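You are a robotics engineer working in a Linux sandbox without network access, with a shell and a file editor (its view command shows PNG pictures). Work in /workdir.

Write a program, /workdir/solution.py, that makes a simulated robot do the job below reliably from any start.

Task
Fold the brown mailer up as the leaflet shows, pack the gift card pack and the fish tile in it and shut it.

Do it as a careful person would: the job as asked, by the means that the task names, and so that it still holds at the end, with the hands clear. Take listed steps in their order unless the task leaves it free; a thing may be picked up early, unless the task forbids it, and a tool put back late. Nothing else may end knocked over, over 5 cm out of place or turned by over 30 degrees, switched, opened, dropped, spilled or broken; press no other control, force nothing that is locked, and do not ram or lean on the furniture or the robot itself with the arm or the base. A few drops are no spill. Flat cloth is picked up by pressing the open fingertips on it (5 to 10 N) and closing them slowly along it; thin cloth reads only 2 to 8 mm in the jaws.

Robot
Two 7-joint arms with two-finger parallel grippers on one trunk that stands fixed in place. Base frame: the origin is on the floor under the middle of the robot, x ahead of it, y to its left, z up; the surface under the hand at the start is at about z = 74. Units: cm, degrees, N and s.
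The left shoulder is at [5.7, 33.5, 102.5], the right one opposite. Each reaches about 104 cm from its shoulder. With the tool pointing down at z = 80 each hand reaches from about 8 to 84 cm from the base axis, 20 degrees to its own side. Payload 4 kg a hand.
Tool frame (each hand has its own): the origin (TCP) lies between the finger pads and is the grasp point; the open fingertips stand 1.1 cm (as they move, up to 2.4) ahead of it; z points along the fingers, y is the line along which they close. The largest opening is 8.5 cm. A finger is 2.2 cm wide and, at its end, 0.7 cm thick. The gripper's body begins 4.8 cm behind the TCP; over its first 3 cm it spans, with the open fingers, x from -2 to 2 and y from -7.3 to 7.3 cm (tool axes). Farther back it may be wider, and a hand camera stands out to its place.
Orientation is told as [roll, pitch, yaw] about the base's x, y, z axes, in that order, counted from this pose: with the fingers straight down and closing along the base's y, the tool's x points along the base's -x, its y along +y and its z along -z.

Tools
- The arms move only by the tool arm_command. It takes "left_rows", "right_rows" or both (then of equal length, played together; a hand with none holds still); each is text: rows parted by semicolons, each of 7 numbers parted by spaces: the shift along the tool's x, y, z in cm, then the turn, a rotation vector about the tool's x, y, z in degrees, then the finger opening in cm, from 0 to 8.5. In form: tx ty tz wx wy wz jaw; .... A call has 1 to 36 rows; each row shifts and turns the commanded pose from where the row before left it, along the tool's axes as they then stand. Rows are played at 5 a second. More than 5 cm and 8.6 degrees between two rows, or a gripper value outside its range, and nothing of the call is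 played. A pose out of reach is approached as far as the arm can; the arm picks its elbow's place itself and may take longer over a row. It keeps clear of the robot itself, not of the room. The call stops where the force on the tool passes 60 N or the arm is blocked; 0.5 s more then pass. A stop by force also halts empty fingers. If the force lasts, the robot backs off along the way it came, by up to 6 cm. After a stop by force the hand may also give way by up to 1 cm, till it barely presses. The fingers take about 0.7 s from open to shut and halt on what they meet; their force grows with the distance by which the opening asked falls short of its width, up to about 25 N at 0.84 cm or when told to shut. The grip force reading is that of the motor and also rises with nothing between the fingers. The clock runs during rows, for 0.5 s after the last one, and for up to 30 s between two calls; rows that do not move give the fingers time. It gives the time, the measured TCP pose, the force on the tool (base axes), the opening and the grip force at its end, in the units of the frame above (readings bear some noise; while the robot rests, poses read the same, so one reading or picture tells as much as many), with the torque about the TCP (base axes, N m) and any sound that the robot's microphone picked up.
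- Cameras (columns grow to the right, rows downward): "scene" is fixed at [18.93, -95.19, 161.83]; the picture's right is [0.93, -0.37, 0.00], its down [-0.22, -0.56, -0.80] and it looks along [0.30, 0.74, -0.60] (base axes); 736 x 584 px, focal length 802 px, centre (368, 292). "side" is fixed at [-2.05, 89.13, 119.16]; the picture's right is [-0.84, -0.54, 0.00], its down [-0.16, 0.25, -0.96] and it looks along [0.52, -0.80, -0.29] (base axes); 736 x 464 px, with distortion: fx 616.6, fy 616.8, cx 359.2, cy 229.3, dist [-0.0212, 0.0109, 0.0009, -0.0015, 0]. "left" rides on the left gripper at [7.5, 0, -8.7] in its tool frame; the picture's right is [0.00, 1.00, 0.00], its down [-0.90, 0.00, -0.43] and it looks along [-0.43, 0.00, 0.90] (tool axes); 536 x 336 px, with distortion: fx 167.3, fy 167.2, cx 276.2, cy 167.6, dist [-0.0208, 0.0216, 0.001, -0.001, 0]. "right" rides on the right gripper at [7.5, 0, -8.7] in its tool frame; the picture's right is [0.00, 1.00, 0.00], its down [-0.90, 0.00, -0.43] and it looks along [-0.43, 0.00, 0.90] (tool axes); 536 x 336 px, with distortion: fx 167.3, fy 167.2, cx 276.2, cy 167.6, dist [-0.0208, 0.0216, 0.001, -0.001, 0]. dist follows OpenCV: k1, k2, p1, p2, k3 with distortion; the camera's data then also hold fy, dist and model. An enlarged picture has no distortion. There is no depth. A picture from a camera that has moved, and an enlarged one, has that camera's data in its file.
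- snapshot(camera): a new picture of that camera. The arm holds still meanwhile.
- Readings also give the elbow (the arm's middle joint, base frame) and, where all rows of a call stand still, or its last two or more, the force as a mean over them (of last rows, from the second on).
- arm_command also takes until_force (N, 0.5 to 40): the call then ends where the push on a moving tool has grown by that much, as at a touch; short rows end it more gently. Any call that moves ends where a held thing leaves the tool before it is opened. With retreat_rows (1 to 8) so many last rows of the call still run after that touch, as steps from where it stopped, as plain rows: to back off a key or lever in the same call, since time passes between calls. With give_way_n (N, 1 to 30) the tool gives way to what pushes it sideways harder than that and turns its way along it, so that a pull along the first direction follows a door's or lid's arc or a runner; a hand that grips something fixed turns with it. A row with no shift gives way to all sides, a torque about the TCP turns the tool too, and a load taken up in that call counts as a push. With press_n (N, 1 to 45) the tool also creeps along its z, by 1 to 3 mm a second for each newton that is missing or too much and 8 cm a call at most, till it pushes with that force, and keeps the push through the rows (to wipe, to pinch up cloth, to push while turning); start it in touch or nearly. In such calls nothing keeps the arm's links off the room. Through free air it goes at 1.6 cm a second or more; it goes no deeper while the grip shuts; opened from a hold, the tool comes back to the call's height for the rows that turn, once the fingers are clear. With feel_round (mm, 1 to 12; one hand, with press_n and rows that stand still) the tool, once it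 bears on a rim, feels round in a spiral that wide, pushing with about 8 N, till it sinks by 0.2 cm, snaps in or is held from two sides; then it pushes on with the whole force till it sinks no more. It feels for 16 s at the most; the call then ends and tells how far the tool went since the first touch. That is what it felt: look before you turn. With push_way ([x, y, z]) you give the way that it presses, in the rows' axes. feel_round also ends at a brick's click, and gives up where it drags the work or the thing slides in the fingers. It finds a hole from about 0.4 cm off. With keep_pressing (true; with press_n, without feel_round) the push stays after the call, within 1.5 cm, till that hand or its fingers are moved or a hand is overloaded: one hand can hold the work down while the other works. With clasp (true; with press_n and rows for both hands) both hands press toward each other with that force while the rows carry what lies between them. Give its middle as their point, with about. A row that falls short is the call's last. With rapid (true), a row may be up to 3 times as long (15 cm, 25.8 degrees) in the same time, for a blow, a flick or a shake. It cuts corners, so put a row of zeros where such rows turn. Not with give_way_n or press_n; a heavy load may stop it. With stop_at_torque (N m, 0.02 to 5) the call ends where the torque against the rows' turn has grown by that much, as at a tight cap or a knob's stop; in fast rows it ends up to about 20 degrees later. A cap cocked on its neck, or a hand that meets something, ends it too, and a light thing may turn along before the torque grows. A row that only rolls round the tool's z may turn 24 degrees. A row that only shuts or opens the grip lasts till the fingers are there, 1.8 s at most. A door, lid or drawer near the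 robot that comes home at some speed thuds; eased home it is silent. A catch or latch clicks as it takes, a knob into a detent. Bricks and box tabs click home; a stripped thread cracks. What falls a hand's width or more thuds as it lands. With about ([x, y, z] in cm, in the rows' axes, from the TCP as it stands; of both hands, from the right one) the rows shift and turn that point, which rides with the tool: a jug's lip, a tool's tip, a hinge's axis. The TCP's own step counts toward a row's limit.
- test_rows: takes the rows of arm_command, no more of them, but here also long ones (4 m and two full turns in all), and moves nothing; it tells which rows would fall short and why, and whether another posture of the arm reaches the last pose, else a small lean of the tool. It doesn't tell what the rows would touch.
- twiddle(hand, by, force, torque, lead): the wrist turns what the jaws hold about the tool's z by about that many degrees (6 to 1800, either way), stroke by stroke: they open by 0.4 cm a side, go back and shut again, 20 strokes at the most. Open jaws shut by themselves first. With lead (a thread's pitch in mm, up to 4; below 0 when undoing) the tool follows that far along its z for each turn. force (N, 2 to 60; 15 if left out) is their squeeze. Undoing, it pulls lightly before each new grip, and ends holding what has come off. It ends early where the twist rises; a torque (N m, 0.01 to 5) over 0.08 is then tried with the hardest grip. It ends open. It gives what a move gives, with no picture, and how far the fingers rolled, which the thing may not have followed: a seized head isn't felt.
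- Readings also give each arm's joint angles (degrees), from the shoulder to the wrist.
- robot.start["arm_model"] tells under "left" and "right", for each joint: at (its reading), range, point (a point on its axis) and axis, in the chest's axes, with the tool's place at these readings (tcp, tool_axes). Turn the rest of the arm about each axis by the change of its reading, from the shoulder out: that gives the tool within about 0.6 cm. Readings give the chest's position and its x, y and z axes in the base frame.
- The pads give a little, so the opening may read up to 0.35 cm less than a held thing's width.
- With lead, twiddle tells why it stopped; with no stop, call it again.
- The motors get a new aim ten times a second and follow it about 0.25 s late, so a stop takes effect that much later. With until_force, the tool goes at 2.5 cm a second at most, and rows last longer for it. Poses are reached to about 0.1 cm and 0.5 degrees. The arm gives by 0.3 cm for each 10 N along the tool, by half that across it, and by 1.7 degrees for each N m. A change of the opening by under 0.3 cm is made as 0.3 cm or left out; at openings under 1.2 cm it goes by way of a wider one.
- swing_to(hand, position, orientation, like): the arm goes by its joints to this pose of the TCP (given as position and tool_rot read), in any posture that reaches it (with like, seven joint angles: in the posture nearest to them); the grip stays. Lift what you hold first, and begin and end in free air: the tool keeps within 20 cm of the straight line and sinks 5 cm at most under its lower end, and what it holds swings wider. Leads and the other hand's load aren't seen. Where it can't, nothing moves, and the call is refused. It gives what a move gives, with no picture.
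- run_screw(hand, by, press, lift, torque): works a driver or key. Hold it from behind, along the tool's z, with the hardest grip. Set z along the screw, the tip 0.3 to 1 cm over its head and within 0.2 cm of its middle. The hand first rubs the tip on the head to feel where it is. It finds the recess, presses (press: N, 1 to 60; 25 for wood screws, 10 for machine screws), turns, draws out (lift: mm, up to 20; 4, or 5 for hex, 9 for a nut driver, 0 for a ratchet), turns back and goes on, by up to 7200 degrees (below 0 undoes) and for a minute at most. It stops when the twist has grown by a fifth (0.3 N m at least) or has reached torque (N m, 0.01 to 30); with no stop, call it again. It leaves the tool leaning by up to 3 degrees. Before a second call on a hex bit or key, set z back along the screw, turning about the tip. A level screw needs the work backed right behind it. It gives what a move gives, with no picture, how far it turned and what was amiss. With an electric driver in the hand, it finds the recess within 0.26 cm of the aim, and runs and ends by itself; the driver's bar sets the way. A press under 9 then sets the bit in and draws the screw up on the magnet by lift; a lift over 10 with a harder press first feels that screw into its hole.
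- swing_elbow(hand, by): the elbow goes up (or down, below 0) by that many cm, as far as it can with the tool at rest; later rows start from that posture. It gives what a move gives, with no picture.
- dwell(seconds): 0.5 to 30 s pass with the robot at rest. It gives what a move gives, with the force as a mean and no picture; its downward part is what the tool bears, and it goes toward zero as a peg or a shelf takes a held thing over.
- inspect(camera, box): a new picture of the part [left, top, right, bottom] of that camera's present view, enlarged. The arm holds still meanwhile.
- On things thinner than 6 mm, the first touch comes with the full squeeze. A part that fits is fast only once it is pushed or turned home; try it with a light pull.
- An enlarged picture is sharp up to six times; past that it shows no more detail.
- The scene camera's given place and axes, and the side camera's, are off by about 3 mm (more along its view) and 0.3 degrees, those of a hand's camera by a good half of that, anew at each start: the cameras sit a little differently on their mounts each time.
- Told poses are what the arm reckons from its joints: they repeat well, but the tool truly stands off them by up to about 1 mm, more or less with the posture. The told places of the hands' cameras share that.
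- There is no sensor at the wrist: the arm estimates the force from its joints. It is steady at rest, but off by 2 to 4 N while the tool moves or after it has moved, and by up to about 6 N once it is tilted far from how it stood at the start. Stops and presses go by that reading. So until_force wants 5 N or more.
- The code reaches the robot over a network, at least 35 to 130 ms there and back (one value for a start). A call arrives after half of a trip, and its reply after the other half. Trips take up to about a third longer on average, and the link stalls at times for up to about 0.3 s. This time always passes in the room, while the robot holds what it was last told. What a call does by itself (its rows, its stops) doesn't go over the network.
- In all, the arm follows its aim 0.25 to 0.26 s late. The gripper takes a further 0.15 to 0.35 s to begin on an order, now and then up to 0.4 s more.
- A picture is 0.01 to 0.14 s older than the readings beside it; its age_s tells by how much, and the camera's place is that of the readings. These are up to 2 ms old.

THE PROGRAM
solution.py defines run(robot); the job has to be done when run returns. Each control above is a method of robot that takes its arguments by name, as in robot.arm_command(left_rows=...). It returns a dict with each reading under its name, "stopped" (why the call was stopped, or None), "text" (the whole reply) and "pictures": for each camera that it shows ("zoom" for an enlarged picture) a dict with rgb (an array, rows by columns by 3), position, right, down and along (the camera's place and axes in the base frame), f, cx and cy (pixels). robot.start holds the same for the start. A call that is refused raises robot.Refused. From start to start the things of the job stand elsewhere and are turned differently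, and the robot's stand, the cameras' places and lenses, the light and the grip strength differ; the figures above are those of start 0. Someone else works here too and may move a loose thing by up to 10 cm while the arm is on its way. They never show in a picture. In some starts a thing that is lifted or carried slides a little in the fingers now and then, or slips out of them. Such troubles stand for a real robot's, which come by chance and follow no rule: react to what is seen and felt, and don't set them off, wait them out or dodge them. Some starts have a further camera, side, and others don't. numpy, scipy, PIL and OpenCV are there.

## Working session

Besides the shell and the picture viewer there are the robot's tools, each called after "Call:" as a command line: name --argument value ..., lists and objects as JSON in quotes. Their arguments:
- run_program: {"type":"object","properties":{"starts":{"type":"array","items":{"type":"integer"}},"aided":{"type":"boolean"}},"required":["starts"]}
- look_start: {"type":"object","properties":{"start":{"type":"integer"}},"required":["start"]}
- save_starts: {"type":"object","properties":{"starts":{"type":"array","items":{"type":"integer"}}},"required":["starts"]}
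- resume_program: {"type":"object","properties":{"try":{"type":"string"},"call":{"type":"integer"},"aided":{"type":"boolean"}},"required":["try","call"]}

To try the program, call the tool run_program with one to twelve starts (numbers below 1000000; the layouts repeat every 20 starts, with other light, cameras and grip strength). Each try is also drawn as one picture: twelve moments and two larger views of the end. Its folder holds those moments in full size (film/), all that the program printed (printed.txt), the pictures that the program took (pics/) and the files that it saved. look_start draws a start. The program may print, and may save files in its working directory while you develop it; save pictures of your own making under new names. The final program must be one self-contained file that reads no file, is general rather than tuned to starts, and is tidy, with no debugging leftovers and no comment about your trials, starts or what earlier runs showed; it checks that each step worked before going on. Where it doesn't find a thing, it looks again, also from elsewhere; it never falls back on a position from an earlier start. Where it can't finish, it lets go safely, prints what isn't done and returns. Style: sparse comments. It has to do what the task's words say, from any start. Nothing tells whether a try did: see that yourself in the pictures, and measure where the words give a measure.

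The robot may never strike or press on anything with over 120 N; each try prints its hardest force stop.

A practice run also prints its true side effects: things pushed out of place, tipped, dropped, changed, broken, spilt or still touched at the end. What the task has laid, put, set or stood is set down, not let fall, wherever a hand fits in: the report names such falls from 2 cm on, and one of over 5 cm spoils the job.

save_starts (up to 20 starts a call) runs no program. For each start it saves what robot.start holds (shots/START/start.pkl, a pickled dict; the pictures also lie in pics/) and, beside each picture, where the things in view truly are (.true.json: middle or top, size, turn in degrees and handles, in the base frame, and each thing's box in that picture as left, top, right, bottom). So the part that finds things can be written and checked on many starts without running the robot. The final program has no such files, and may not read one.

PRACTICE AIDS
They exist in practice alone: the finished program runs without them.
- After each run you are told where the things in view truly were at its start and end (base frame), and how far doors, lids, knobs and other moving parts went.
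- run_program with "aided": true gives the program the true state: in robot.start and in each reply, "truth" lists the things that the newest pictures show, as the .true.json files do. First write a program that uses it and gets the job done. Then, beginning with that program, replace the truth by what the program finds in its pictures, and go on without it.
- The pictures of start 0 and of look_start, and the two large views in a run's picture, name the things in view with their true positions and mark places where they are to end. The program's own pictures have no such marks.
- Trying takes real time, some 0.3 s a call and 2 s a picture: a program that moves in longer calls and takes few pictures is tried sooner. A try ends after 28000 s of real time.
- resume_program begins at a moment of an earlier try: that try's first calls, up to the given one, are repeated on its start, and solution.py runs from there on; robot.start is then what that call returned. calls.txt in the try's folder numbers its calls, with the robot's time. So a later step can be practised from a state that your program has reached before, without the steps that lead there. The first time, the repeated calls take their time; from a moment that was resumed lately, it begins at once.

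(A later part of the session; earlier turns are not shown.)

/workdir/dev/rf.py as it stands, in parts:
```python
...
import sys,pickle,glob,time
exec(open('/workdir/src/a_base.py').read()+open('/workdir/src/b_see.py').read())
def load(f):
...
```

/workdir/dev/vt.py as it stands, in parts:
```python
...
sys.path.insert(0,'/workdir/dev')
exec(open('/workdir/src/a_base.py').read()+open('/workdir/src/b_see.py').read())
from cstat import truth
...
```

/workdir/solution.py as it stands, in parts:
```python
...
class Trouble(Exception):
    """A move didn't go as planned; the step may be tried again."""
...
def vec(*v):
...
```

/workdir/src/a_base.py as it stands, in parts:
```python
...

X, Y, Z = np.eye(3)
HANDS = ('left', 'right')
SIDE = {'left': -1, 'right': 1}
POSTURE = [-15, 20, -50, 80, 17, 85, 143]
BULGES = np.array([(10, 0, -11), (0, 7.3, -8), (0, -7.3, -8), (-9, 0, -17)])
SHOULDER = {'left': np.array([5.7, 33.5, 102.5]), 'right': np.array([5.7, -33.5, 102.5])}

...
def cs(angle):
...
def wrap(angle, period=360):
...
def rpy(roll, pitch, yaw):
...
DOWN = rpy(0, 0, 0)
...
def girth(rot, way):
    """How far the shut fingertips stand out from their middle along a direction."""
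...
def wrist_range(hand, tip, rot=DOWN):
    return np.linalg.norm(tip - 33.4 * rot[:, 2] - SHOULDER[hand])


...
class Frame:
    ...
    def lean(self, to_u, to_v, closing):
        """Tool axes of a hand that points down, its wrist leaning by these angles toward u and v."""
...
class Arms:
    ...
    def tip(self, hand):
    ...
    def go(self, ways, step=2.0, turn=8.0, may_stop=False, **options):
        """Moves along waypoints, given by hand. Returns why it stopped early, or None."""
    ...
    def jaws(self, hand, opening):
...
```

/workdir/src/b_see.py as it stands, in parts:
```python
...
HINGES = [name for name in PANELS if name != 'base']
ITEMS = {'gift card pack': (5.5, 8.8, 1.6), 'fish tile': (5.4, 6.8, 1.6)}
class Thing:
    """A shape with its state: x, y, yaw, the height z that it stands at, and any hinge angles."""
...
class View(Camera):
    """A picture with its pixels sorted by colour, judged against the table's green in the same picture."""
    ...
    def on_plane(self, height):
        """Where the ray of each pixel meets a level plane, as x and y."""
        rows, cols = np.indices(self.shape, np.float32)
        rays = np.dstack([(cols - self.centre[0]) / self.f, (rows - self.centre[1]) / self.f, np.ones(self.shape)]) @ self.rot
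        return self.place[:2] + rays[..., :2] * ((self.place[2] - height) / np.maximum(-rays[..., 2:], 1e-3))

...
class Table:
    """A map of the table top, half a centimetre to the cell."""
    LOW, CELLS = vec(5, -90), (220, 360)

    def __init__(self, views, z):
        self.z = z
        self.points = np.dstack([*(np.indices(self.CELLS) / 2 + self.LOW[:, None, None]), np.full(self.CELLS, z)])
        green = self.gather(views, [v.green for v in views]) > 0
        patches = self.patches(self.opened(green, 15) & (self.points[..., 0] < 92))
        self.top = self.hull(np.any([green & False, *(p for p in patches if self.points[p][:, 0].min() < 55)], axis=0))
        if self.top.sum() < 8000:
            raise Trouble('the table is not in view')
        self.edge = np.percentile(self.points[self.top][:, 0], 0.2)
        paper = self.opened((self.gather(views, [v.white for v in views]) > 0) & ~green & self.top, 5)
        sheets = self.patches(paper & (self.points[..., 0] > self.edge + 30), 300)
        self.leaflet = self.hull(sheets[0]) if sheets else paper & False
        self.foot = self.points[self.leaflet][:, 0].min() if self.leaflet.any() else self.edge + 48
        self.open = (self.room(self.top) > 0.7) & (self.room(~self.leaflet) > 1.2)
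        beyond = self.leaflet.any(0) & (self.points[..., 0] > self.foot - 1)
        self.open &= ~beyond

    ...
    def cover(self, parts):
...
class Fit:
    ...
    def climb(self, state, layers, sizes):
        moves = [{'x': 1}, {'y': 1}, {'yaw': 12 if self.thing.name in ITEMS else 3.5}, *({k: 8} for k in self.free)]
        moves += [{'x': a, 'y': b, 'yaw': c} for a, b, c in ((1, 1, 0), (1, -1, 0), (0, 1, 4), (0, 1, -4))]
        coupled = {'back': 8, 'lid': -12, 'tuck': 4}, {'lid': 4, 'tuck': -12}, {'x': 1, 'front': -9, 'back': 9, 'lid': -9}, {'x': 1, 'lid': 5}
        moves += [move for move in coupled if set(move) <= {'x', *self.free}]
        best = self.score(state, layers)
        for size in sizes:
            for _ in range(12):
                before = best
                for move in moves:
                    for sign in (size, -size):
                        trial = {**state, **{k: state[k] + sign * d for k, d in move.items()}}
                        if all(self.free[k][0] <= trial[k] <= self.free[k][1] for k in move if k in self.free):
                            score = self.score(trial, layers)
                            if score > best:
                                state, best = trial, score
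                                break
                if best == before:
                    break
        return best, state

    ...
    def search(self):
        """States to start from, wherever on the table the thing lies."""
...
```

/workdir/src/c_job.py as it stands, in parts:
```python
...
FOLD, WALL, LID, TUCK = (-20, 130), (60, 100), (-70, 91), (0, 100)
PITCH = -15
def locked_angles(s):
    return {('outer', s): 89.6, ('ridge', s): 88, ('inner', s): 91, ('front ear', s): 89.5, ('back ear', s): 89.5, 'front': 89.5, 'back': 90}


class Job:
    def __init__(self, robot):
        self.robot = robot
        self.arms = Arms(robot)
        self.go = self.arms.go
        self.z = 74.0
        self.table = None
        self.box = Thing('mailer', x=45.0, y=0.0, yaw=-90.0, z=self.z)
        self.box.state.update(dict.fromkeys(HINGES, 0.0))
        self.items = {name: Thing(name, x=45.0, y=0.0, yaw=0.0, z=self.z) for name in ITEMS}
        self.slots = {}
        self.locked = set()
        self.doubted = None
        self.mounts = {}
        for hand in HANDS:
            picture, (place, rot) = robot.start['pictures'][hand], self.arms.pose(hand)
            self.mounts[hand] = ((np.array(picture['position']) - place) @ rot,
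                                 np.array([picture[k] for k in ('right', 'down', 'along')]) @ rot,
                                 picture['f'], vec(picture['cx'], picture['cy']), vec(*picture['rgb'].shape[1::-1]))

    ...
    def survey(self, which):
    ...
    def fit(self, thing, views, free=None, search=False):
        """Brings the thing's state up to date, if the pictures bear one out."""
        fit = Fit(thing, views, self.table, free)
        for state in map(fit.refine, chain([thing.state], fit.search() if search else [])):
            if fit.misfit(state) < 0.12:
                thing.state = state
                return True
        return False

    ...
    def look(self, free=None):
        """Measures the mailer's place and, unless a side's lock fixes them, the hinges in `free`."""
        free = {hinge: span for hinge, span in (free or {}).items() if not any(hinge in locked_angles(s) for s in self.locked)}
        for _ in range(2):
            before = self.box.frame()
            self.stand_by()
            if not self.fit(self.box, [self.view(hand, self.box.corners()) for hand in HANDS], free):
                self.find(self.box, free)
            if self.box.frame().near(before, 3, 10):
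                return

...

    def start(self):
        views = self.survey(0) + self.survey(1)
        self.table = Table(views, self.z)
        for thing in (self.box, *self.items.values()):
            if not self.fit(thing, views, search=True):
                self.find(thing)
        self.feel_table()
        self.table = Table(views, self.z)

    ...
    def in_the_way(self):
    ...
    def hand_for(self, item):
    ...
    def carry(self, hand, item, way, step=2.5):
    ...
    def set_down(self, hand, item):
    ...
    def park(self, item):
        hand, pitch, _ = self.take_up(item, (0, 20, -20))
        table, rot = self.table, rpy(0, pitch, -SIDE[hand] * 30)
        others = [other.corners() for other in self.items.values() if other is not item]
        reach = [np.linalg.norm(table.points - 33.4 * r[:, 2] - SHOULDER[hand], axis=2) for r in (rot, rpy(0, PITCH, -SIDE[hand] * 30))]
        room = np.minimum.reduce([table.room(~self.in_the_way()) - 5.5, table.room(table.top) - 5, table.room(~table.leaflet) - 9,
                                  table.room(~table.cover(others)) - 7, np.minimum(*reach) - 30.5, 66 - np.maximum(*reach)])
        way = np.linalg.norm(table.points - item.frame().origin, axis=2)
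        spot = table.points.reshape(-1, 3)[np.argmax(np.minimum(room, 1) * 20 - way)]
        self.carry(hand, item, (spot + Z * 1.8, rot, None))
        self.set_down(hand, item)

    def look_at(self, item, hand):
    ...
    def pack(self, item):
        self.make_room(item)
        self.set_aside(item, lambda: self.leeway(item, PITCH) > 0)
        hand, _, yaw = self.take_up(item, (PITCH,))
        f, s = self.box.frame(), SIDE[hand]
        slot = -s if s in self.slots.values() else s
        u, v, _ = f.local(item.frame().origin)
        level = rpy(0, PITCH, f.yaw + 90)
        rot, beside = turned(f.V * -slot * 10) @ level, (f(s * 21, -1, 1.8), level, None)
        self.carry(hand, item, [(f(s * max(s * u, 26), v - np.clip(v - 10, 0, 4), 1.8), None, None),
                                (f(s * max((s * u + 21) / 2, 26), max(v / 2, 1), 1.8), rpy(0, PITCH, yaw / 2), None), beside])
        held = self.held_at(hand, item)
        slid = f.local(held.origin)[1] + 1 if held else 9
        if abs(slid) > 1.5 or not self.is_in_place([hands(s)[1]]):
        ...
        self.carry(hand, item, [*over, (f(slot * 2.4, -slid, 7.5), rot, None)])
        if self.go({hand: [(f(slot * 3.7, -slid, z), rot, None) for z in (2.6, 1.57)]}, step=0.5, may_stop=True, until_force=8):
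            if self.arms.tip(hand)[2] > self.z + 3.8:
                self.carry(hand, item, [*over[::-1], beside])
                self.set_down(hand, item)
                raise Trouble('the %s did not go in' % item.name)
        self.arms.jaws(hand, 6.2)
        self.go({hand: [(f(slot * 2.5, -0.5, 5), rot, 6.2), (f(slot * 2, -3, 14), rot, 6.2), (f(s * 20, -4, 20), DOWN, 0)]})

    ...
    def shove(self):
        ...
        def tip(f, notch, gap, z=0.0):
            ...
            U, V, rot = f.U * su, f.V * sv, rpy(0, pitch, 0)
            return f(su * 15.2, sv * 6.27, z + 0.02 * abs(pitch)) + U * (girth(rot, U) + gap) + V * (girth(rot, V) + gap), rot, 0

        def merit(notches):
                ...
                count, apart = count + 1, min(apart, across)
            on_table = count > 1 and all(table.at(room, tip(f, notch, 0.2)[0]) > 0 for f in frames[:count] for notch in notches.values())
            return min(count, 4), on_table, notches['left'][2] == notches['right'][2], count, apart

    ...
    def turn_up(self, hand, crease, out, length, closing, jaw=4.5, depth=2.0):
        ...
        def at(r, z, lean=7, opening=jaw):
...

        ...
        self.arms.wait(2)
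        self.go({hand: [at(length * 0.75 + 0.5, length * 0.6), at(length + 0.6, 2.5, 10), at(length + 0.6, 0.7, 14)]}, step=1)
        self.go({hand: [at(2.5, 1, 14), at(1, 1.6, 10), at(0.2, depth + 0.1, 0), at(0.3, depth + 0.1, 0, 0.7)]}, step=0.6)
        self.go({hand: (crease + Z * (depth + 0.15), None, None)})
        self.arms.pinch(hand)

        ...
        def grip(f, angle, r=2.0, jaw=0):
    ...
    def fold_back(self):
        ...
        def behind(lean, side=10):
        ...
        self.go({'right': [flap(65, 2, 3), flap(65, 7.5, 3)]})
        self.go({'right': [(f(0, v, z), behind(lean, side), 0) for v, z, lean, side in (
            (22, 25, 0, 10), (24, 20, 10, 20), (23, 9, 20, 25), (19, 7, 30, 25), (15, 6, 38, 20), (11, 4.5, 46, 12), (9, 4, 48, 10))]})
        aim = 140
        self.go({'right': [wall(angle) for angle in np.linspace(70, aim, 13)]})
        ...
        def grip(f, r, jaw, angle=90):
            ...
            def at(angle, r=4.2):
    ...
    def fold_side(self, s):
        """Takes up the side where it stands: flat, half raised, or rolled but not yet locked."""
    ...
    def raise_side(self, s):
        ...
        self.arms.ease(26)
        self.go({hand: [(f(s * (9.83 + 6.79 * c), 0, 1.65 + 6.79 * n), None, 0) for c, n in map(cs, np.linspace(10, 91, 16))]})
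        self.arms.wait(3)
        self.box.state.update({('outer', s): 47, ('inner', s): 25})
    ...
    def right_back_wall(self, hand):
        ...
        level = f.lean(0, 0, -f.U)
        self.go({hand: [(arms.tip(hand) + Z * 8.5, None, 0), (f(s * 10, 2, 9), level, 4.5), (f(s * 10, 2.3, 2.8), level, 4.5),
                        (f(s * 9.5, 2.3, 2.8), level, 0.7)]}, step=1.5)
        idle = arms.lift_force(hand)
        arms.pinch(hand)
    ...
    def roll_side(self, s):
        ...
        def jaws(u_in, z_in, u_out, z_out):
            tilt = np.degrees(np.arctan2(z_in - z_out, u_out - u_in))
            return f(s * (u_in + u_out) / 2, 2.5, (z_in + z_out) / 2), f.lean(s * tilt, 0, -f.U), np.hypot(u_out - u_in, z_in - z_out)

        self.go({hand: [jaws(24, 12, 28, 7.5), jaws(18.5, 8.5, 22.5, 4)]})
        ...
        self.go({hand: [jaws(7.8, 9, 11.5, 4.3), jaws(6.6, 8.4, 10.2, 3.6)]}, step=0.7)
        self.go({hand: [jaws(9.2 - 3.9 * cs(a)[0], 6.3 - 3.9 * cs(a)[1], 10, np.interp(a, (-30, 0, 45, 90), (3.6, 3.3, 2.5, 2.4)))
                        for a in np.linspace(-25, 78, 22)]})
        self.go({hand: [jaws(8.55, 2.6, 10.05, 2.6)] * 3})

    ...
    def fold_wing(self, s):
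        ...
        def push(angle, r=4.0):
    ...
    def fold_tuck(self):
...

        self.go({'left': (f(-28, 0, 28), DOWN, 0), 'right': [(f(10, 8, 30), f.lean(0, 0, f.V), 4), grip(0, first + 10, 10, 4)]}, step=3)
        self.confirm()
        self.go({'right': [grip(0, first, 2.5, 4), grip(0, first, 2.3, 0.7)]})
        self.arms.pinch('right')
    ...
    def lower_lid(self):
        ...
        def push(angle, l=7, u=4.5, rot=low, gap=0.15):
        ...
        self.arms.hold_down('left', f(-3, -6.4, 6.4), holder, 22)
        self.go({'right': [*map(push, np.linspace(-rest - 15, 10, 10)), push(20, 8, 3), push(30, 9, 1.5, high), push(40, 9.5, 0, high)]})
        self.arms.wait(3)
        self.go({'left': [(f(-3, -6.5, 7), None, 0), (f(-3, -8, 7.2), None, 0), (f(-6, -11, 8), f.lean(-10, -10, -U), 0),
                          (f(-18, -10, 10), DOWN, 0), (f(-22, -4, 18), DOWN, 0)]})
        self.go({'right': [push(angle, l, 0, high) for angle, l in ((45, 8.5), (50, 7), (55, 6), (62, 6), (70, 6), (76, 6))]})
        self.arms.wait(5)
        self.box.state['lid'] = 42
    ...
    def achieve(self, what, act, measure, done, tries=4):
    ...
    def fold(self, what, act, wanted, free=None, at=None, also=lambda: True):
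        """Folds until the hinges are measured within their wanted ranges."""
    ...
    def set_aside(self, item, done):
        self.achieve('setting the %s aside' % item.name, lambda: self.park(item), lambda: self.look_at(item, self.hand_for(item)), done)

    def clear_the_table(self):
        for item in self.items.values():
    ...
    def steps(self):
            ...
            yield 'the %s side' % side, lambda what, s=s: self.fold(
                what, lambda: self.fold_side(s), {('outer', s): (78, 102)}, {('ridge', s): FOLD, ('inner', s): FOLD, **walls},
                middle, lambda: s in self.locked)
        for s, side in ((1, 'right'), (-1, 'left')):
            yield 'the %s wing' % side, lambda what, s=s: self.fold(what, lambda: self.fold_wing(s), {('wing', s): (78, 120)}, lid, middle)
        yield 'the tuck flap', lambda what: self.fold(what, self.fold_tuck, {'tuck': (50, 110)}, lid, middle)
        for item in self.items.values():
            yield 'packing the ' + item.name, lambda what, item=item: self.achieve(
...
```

View /workdir/runs/002_start6/leaf.png

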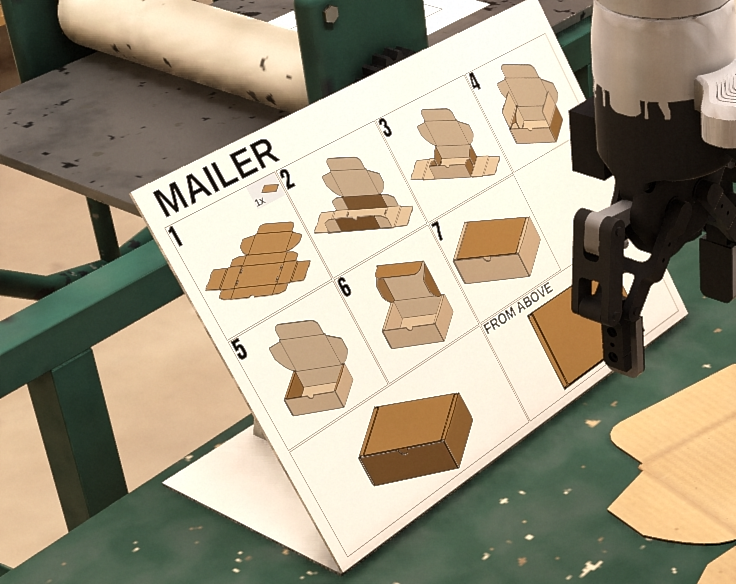

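```bash
cd /workdir && cp -r src /tmp/src_081 && python3 - <<'E'
def sub(p,*pairs):
    s=open(p).read()
    for a,b in pairs:
        assert s.count(a)==1,(p,s.count(a),a[:60]); s=s.replace(a,b)
    open(p,'w').write(s)
sub('src/b_see.py',
("""    LOW, CELLS = vec(5, -90), (220, 360)
""","""    LOW, CELLS = vec(5, -90), (220, 360)
    WORKING_DEPTH = 48
"""),
("""        self.foot = self.points[self.leaflet][:, 0].min() if self.leaflet.any() else self.edge + 48
""","""        self.foot = self.points[self.leaflet][:, 0].min() if self.leaflet.any() else self.edge + self.WORKING_DEPTH
"""),
("""        if self.top.sum() < 8000:
            raise Trouble('the table is not in view')
""","""        if self.top.sum() < 8000:
            raise Trouble('too little of the table is in view')
"""),
("""    \"\"\"A map of the table top, half a centimetre to the cell.\"\"\"
""","""    \"\"\"A map of the table top, half a centimetre to the cell. The work stays between its edge and the leaflet's foot.\"\"\"
"""),
("""        coupled = {'back': 8, 'lid': -12, 'tuck': 4}, {'lid': 4, 'tuck': -12}, {'x': 1, 'front': -9, 'back': 9, 'lid': -9}, {'x': 1, 'lid': 5}
""","""        coupled = [{'back': 8, 'lid': -12, 'tuck': 4}, {'lid': 4, 'tuck': -12},
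                   {'x': 1, 'front': -9, 'back': 9, 'lid': -9}, {'x': 1, 'lid': 5}]
"""),
)
sub('src/c_job.py',
("""    return {('outer', s): 89.6, ('ridge', s): 88, ('inner', s): 91, ('front ear', s): 89.5, ('back ear', s): 89.5, 'front': 89.5, 'back': 90}
""","""    return {('outer', s): 89.6, ('ridge', s): 88, ('inner', s): 91, ('front ear', s): 89.5, ('back ear', s): 89.5,
            'front': 89.5, 'back': 90}
"""),
("""        self.box = Thing('mailer', x=45.0, y=0.0, yaw=-90.0, z=self.z)
        self.box.state.update(dict.fromkeys(HINGES, 0.0))
        self.items = {name: Thing(name, x=45.0, y=0.0, yaw=0.0, z=self.z) for name in ITEMS}
""","""        self.box = Thing('mailer', z=self.z)
        self.box.state.update(dict.fromkeys(HINGES, 0.0))
        self.items = {name: Thing(name, z=self.z) for name in ITEMS}
"""),
("""        for state in map(fit.refine, chain([thing.state], fit.search() if search else [])):
""","""        last_seen = [thing.state] if 'x' in thing.state else []
        for state in map(fit.refine, chain(last_seen, fit.search() if search else [])):
"""),
("""        views = self.survey(0) + self.survey(1)
        self.table = Table(views, self.z)
        for thing in""","""        views = self.survey(0) + self.survey(1)
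        if not self.map_table(views):
            views += self.survey(2)
            self.table = Table(views, self.z)
        for thing in"""),
("""    def start(self):
""","""    def map_table(self, views):
        \"\"\"Returns whether the pictures show both the table and the leaflet.\"\"\"
        try:
            self.table = Table(views, self.z)
        except Trouble:
            return False
        return self.table.leaflet.any()

    def start(self):
"""),
)
E
python3 dev/b.py final; python3 -m pyflakes solution.py 2>&1 | head -3; awk 'length>125{print FILENAME":"FNR": "length}' src/*.py | tr '\n' ' '; python3 - <<'E'
import re,ast
s=open('/workdir/solution.py').read(); t=ast.parse(s)
names=[n.name for n in ast.walk(t) if isinstance(n,(ast.FunctionDef,ast.ClassDef))]+[x.id for n in t.body if isinstance(n,ast.Assign) for x in ast.walk(n.targets[0]) if isinstance(x,ast.Name)]
print([n for n in names if len(re.findall(r'\b'+n+r'\b',s))<2])
print([a for a in set(re.findall(r'self\.(\w+) *=',s)) if len(re.findall(r'\.'+a+r'\b',s))<2])
E
cat dev/ev.py | head -40
```

```text
python3.13: No module named pyflakes
src/b_see.py:139: 126 src/c_job.py:87: 127 src/c_job.py:271: 136 src/c_job.py:272: 130 src/c_job.py:295: 126 src/c_job.py:303: 128 src/c_job.py:343: 129 src/c_job.py:353: 137 src/c_job.py:381: 126 src/c_job.py:439: 135 src/c_job.py:524: 127 src/c_job.py:533: 126 src/c_job.py:547: 134 src/c_job.py:552: 130 src/c_job.py:626: 136 src/c_job.py:653: 137 src/c_job.py:657: 126 src/c_job.py:745: 136 src/c_job.py:768: 126 src/c_job.py:771: 139 ['run', '__call__', '__getitem__', 'X', 'Y']
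[]
# ev.py file.pkl... : picture with true outline | evidence
import sys,pickle,glob
sys.path.insert(0,'/workdir/dev')
from rf import *
from PIL import Image
rows=[]
for f in sys.argv[1:]:
    d,vs,tb,th=load(f); t=d['T'][d['name']]; th.state.update(x=t['centre'][0],y=t['centre'][1],yaw=t['yaw'],z=t['centre'][2]-.8)
    v=vs[0]; im=d['pics'][0]['rgb'].copy(); e=np.dstack([((v.evidence(th.name,tb)+1)*127).astype('u1')]*3)
    for a in (im,e): cv2.polylines(a,[cv2.convexHull((v.project(th.corners())*16).astype(np.int32))],True,(0,255,255),1,cv2.LINE_AA,4)
    rows.append(np.hstack([im,e]))
Image.fromarray(np.vstack(rows)).save('/tmp/a.png')
```

```bash
cd /workdir && python3 - <<'E'
def sub(p,*pairs):
    s=open(p).read()
    for a,b in pairs:
        assert s.count(a)==1,(p,s.count(a),a[:60]); s=s.replace(a,b)
    open(p,'w').write(s)
sub('src/a_base.py',("X, Y, Z = np.eye(3)\n","Z = np.array([0.0, 0.0, 1.0])\n"),
("POSTURE = [-15, 20, -50, 80, 17, 85, 143]\n","POSTURE = [-15, 20, -50, 80, 17, 85, 143]  # joint angles of an arm that has room to turn either way\n"),
("(-9, 0, -17)])\n","(-9, 0, -17)])  # where a hand stands out, in tool axes\n"))
sub('src/b_see.py',
("""        rays = np.dstack([(cols - self.centre[0]) / self.f, (rows - self.centre[1]) / self.f, np.ones(self.shape)]) @ self.rot
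""","""        rays = np.dstack([cols - self.centre[0], rows - self.centre[1], np.full(self.shape, self.f)]) / self.f @ self.rot
"""))
sub('src/c_job.py',
("""        free = {hinge: span for hinge, span in (free or {}).items() if not any(hinge in locked_angles(s) for s in self.locked)}
""","""        fixed = {hinge for s in self.locked for hinge in locked_angles(s)}
        free = {hinge: span for hinge, span in (free or {}).items() if hinge not in fixed}
"""),
("""        reach = [np.linalg.norm(table.points - 33.4 * r[:, 2] - SHOULDER[hand], axis=2) for r in (rot, rpy(0, PITCH, -SIDE[hand] * 30))]
        room = np.minimum.reduce([table.room(~self.in_the_way()) - 5.5, table.room(table.top) - 5, table.room(~table.leaflet) - 9,
                                  table.room(~table.cover(others)) - 7, np.minimum(*reach) - 30.5, 66 - np.maximum(*reach)])
""","""        reach = [wrist_range(hand, table.points, r) for r in (rot, rpy(0, PITCH, -SIDE[hand] * 30))]
        room = np.minimum.reduce([table.room(~self.in_the_way()) - 5.5, table.room(table.top) - 5,
                                  table.room(~table.leaflet) - 9, table.room(~table.cover(others)) - 7,
                                  np.minimum(*reach) - 30.5, 66 - np.maximum(*reach)])
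"""),
("""        self.carry(hand, item, [(f(s * max(s * u, 26), v - np.clip(v - 10, 0, 4), 1.8), None, None),
                                (f(s * max((s * u + 21) / 2, 26), max(v / 2, 1), 1.8), rpy(0, PITCH, yaw / 2), None), beside])
""","""        self.carry(hand, item, [(f(s * max(s * u, 26), v - np.clip(v - 10, 0, 4), 1.8), None, None),
                                (f(s * max((s * u + 21) / 2, 26), max(v / 2, 1), 1.8), rpy(0, PITCH, yaw / 2), None),
                                beside])
"""),
("""        if self.go({hand: [(f(slot * 3.7, -slid, z), rot, None) for z in (2.6, 1.57)]}, step=0.5, may_stop=True, until_force=8):
            if self.arms.tip(hand)[2] > self.z + 3.8:
                self.carry(hand, item, [*over[::-1], beside])
                self.set_down(hand, item)
                raise Trouble('the %s did not go in' % item.name)
""","""        down = [(f(slot * 3.7, -slid, z), rot, None) for z in (2.6, 1.57)]
        if self.go({hand: down}, step=0.5, may_stop=True, until_force=8) and self.arms.tip(hand)[2] > self.z + 3.8:
            self.carry(hand, item, [*over[::-1], beside])
            self.set_down(hand, item)
            raise Trouble('the %s did not go in' % item.name)
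"""),
("""            return f(su * 15.2, sv * 6.27, z + 0.02 * abs(pitch)) + U * (girth(rot, U) + gap) + V * (girth(rot, V) + gap), rot, 0
""","""            corner = f(su * 15.2, sv * 6.27, z + 0.02 * abs(pitch))
            return corner + U * (girth(rot, U) + gap) + V * (girth(rot, V) + gap), rot, 0
"""),
("""            on_table = count > 1 and all(table.at(room, tip(f, notch, 0.2)[0]) > 0 for f in frames[:count] for notch in notches.values())
""","""            on_table = all(table.at(room, tip(f, notch, 0.2)[0]) > 0 for f in frames[:count] for notch in notches.values())
"""),
("""        self.go({hand: [at(2.5, 1, 14), at(1, 1.6, 10), at(0.2, depth + 0.1, 0), at(0.3, depth + 0.1, 0, 0.7)]}, step=0.6)
""","""        self.go({hand: [at(2.5, 1, 14), at(1, 1.6, 10), at(0.2, depth + 0.1, 0), at(0.3, depth + 0.1, 0, 0.7)]}, step=0.6)
"""),
("""        self.go({hand: [at(length * 0.75 + 0.5, length * 0.6), at(length + 0.6, 2.5, 10), at(length + 0.6, 0.7, 14)]}, step=1)
""","""        self.go({hand: [at(length * 0.75 + 0.5, length * 0.6), at(length + 0.6, 2.5, 10), at(length + 0.6, 0.7, 14)]},
                step=1)
"""),
("""        self.go({'right': [(f(0, v, z), behind(lean, side), 0) for v, z, lean, side in (
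            (22, 25, 0, 10), (24, 20, 10, 20), (23, 9, 20, 25), (19, 7, 30, 25), (15, 6, 38, 20), (11, 4.5, 46, 12), (9, 4, 48, 10))]})
""","""        round_the_lid = [(22, 25, 0, 10), (24, 20, 10, 20), (23, 9, 20, 25), (19, 7, 30, 25), (15, 6, 38, 20),
                         (11, 4.5, 46, 12), (9, 4, 48, 10)]
        self.go({'right': [(f(0, v, z), behind(lean, side), 0) for v, z, lean, side in round_the_lid]})
"""),
("""        self.go({hand: [(f(s * (9.83 + 6.79 * c), 0, 1.65 + 6.79 * n), None, 0) for c, n in map(cs, np.linspace(10, 91, 16))]})
""","""        arc = map(cs, np.linspace(10, 91, 16))
        self.go({hand: [(f(s * (9.83 + 6.79 * c), 0, 1.65 + 6.79 * n), None, 0) for c, n in arc]})
"""),
("""        self.go({hand: [(arms.tip(hand) + Z * 8.5, None, 0), (f(s * 10, 2, 9), level, 4.5), (f(s * 10, 2.3, 2.8), level, 4.5),
                        (f(s * 9.5, 2.3, 2.8), level, 0.7)]}, step=1.5)
""","""        self.go({hand: [(arms.tip(hand) + Z * 8.5, None, 0), (f(s * 10, 2, 9), level, 4.5),
                        (f(s * 10, 2.3, 2.8), level, 4.5), (f(s * 9.5, 2.3, 2.8), level, 0.7)]}, step=1.5)
"""),
("""            return f(s * (u_in + u_out) / 2, 2.5, (z_in + z_out) / 2), f.lean(s * tilt, 0, -f.U), np.hypot(u_out - u_in, z_in - z_out)
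""","""            opening = np.hypot(u_out - u_in, z_in - z_out)
            return f(s * (u_in + u_out) / 2, 2.5, (z_in + z_out) / 2), f.lean(s * tilt, 0, -f.U), opening

        def rolled(angle):
            c, n = cs(angle)
            return jaws(9.2 - 3.9 * c, 6.3 - 3.9 * n, 10, np.interp(angle, (-30, 0, 45, 90), (3.6, 3.3, 2.5, 2.4)))
"""),
("""        self.go({hand: [jaws(9.2 - 3.9 * cs(a)[0], 6.3 - 3.9 * cs(a)[1], 10, np.interp(a, (-30, 0, 45, 90), (3.6, 3.3, 2.5, 2.4)))
                        for a in np.linspace(-25, 78, 22)]})
""","""        self.go({hand: [rolled(angle) for angle in np.linspace(-25, 78, 22)]})
"""),
("""        self.go({'left': (f(-28, 0, 28), DOWN, 0), 'right': [(f(10, 8, 30), f.lean(0, 0, f.V), 4), grip(0, first + 10, 10, 4)]}, step=3)
""","""        self.go({'left': (f(-28, 0, 28), DOWN, 0),
                 'right': [(f(10, 8, 30), f.lean(0, 0, f.V), 4), grip(0, first + 10, 10, 4)]}, step=3)
"""),
("""        self.go({'right': [*map(push, np.linspace(-rest - 15, 10, 10)), push(20, 8, 3), push(30, 9, 1.5, high), push(40, 9.5, 0, high)]})
""","""        self.go({'right': [*map(push, np.linspace(-rest - 15, 10, 10)),
                           push(20, 8, 3), push(30, 9, 1.5, high), push(40, 9.5, 0, high)]})
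"""),
("""        self.go({'right': [push(angle, l, 0, high) for angle, l in ((45, 8.5), (50, 7), (55, 6), (62, 6), (70, 6), (76, 6))]})
""","""        sweep = (45, 8.5), (50, 7), (55, 6), (62, 6), (70, 6), (76, 6)
        self.go({'right': [push(angle, l, 0, high) for angle, l in sweep]})
"""),
("""        self.achieve('setting the %s aside' % item.name, lambda: self.park(item), lambda: self.look_at(item, self.hand_for(item)), done)
""","""        self.achieve('setting the %s aside' % item.name, lambda: self.park(item),
                     lambda: self.look_at(item, self.hand_for(item)), done)
"""),
("""            yield 'the %s wing' % side, lambda what, s=s: self.fold(what, lambda: self.fold_wing(s), {('wing', s): (78, 120)}, lid, middle)
""","""            yield 'the %s wing' % side, lambda what, s=s: self.fold(
                what, lambda: self.fold_wing(s), {('wing', s): (78, 120)}, lid, middle)
"""),
("""                what, lambda: self.fold_side(s), {('outer', s): (78, 102)}, {('ridge', s): FOLD, ('inner', s): FOLD, **walls},
                middle, lambda: s in self.locked)
""","""                what, lambda: self.fold_side(s), {('outer', s): (78, 102)},
                {('ridge', s): FOLD, ('inner', s): FOLD, **walls}, middle, lambda: s in self.locked)
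"""),
)
sub('src/a_base.py',("return np.linalg.norm(tip - 33.4 * rot[:, 2] - SHOULDER[hand])\n","return np.linalg.norm(tip - 33.4 * rot[:, 2] - SHOULDER[hand], axis=-1)\n"))
E
python3 dev/b.py final; awk 'length>125{print FILENAME":"FNR": "length}' src/*.py | tr '\n' ' '; grep -nE '\b[XY]\b' solution.py | head; sed -n 1,25p dev/rf.py
```

```text
# refit saved fits offline: rf.py run [pattern]
import sys,pickle,glob,time
exec(open('/workdir/src/a_base.py').read()+open('/workdir/src/b_see.py').read())
def load(f):
    d=pickle.load(open(f,'rb')); vs=[View(p,d['z']) for p in d['pics']]
    st=sorted(glob.glob(f.rsplit('/',1)[0]+'/st*.pkl'))
    if st: tb=Table.__new__(Table); tb.__dict__.update(pickle.load(open(st[0],'rb'))['table'])
    else: tb=Table(vs,d['z'])
    th=Thing(d['name']); th.state=d['st0']; return d,vs,tb,th
if __name__=='__main__':
  for f in sorted(glob.glob('/workdir/runs/%03d_*/f%s.pkl'%(int(sys.argv[1]),sys.argv[2] if len(sys.argv)>2 else '*'))):
    d,vs,tb,th=load(f); F=Fit(th,vs,tb,d['free']); s=F.refine(F.search() if d['search'] else th.state)
    p=d['pose'] if d['name']=='mailer' else (*d['T'][d['name']]['centre'][:2],d['T'][d['name']]['yaw'])
    print(f[-13:],'m%.2f err %.2f %.2f %.1f'%(F.misfit(s),s['x']-p[0],s['y']-p[1],wrap(s['yaw']-p[2],180)),{k:round(s[k]) for k in d['free'] or {}},tb.edge,tb.foot)
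```

```bash
cd /workdir && cat > dev/fs.py <<'E'
import sys,pickle,glob
exec(''.join(open(f).read() for f in sorted(glob.glob('/workdir/src/[a-c]_*.py'))))
from multiprocessing import Pool
cv2.setNumThreads(1)
def one(r):
    f=sorted(glob.glob(r+'/f*_mail.pkl'))
    if not f: return ''
    d=pickle.load(open(f[0],'rb'))
    if len(d['pics'])!=4: return ''
    vs=[View(p,74.0) for p in d['pics']]; J=Job.__new__(Job); J.z=74.0; ok=J.map_table(vs); out=[]
    for name in ('mailer',*ITEMS):
        th=Thing(name,z=74.0)
        if name=='mailer': th.state.update(dict.fromkeys(HINGES,0.0))
        if not J.fit(th,vs,search=True): out.append(name+' NOT FOUND'); continue
        t=d['T'].get(name); p=d['pose'] if name=='mailer' else (*t['centre'][:2],t['yaw'])
        e=np.hypot(th['x']-p[0],th['y']-p[1]); a=abs(wrap(th['yaw']-p[2],360 if name=='mailer' else 180))
        if e>0.6 or a>5: out.append('%s e%.1f a%.0f'%(name,e,a))
    return r[-3:]+('' if ok else ' NOLEAF')+(' '+str(out) if out else '')
if __name__=='__main__':
    R=[r for r in Pool(2).map(one,sum((sorted(glob.glob('/workdir/runs/%03d_*'%int(a))) for a in sys.argv[1:]),[])) if r]; print(len(R),' | '.join(R))
E
time python3 dev/fs.py 63 64 65 66 67 68 69 70 71 72 73 74 75 76 81; python3 dev/b.py 99; python3 dev/rl.py 300
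```

```text
32 101 ['gift card pack e0.9 a0'] | 102 | 107 | 115 ['gift card pack e0.8 a1'] | 102 | 114 ['fish tile e1.0 a1'] | 115 | 118 | 102 | 100 ['fish tile e0.6 a0'] | 103 ['gift card pack e0.9 a2'] | 104 ['fish tile e0.8 a3'] | 115 | 118 | 105 | 106 | 107 | 108 ['gift card pack e0.7 a1', 'fish tile e0.6 a0'] | 108 ['gift card pack e0.8 a1', 'fish tile e0.7 a1'] | 109 | 110 | 111 | 112 ['gift card pack e0.8 a4'] | 113 | 114 ['fish tile e0.9 a1'] | 116 ['gift card pack e0.7 a1'] | 117 | 119 | 120 | 125 | 130 | 135 ['gift card pack e0.9 a1']
real	0m6.929s
user	0m12.736s
sys	0m0.230s
```

```bash
cd /workdir && python3 dev/b.py final && cp solution.py /tmp/final_v1.py && python3 -c "import ast;ast.parse(open('solution.py').read())" && wc -l solution.py && tail -14 solution.py
```

```text
1382 solution.py

def run(robot):
    job = Job(robot)
    left = ['looking the table over', 'all that follows']
    try:
        job.start()
        steps = list(job.steps())
        for i, (what, step) in enumerate(steps):
            left = [name for name, _ in steps[i:]]
            step(what)
        print('The mailer is folded, packed and shut.')
    except (Trouble, Unfinished, robot.Refused) as reason:
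        job.withdraw()
        print('Stopped: %s. Not done: %s.' % (reason, ', '.join(left)))
```

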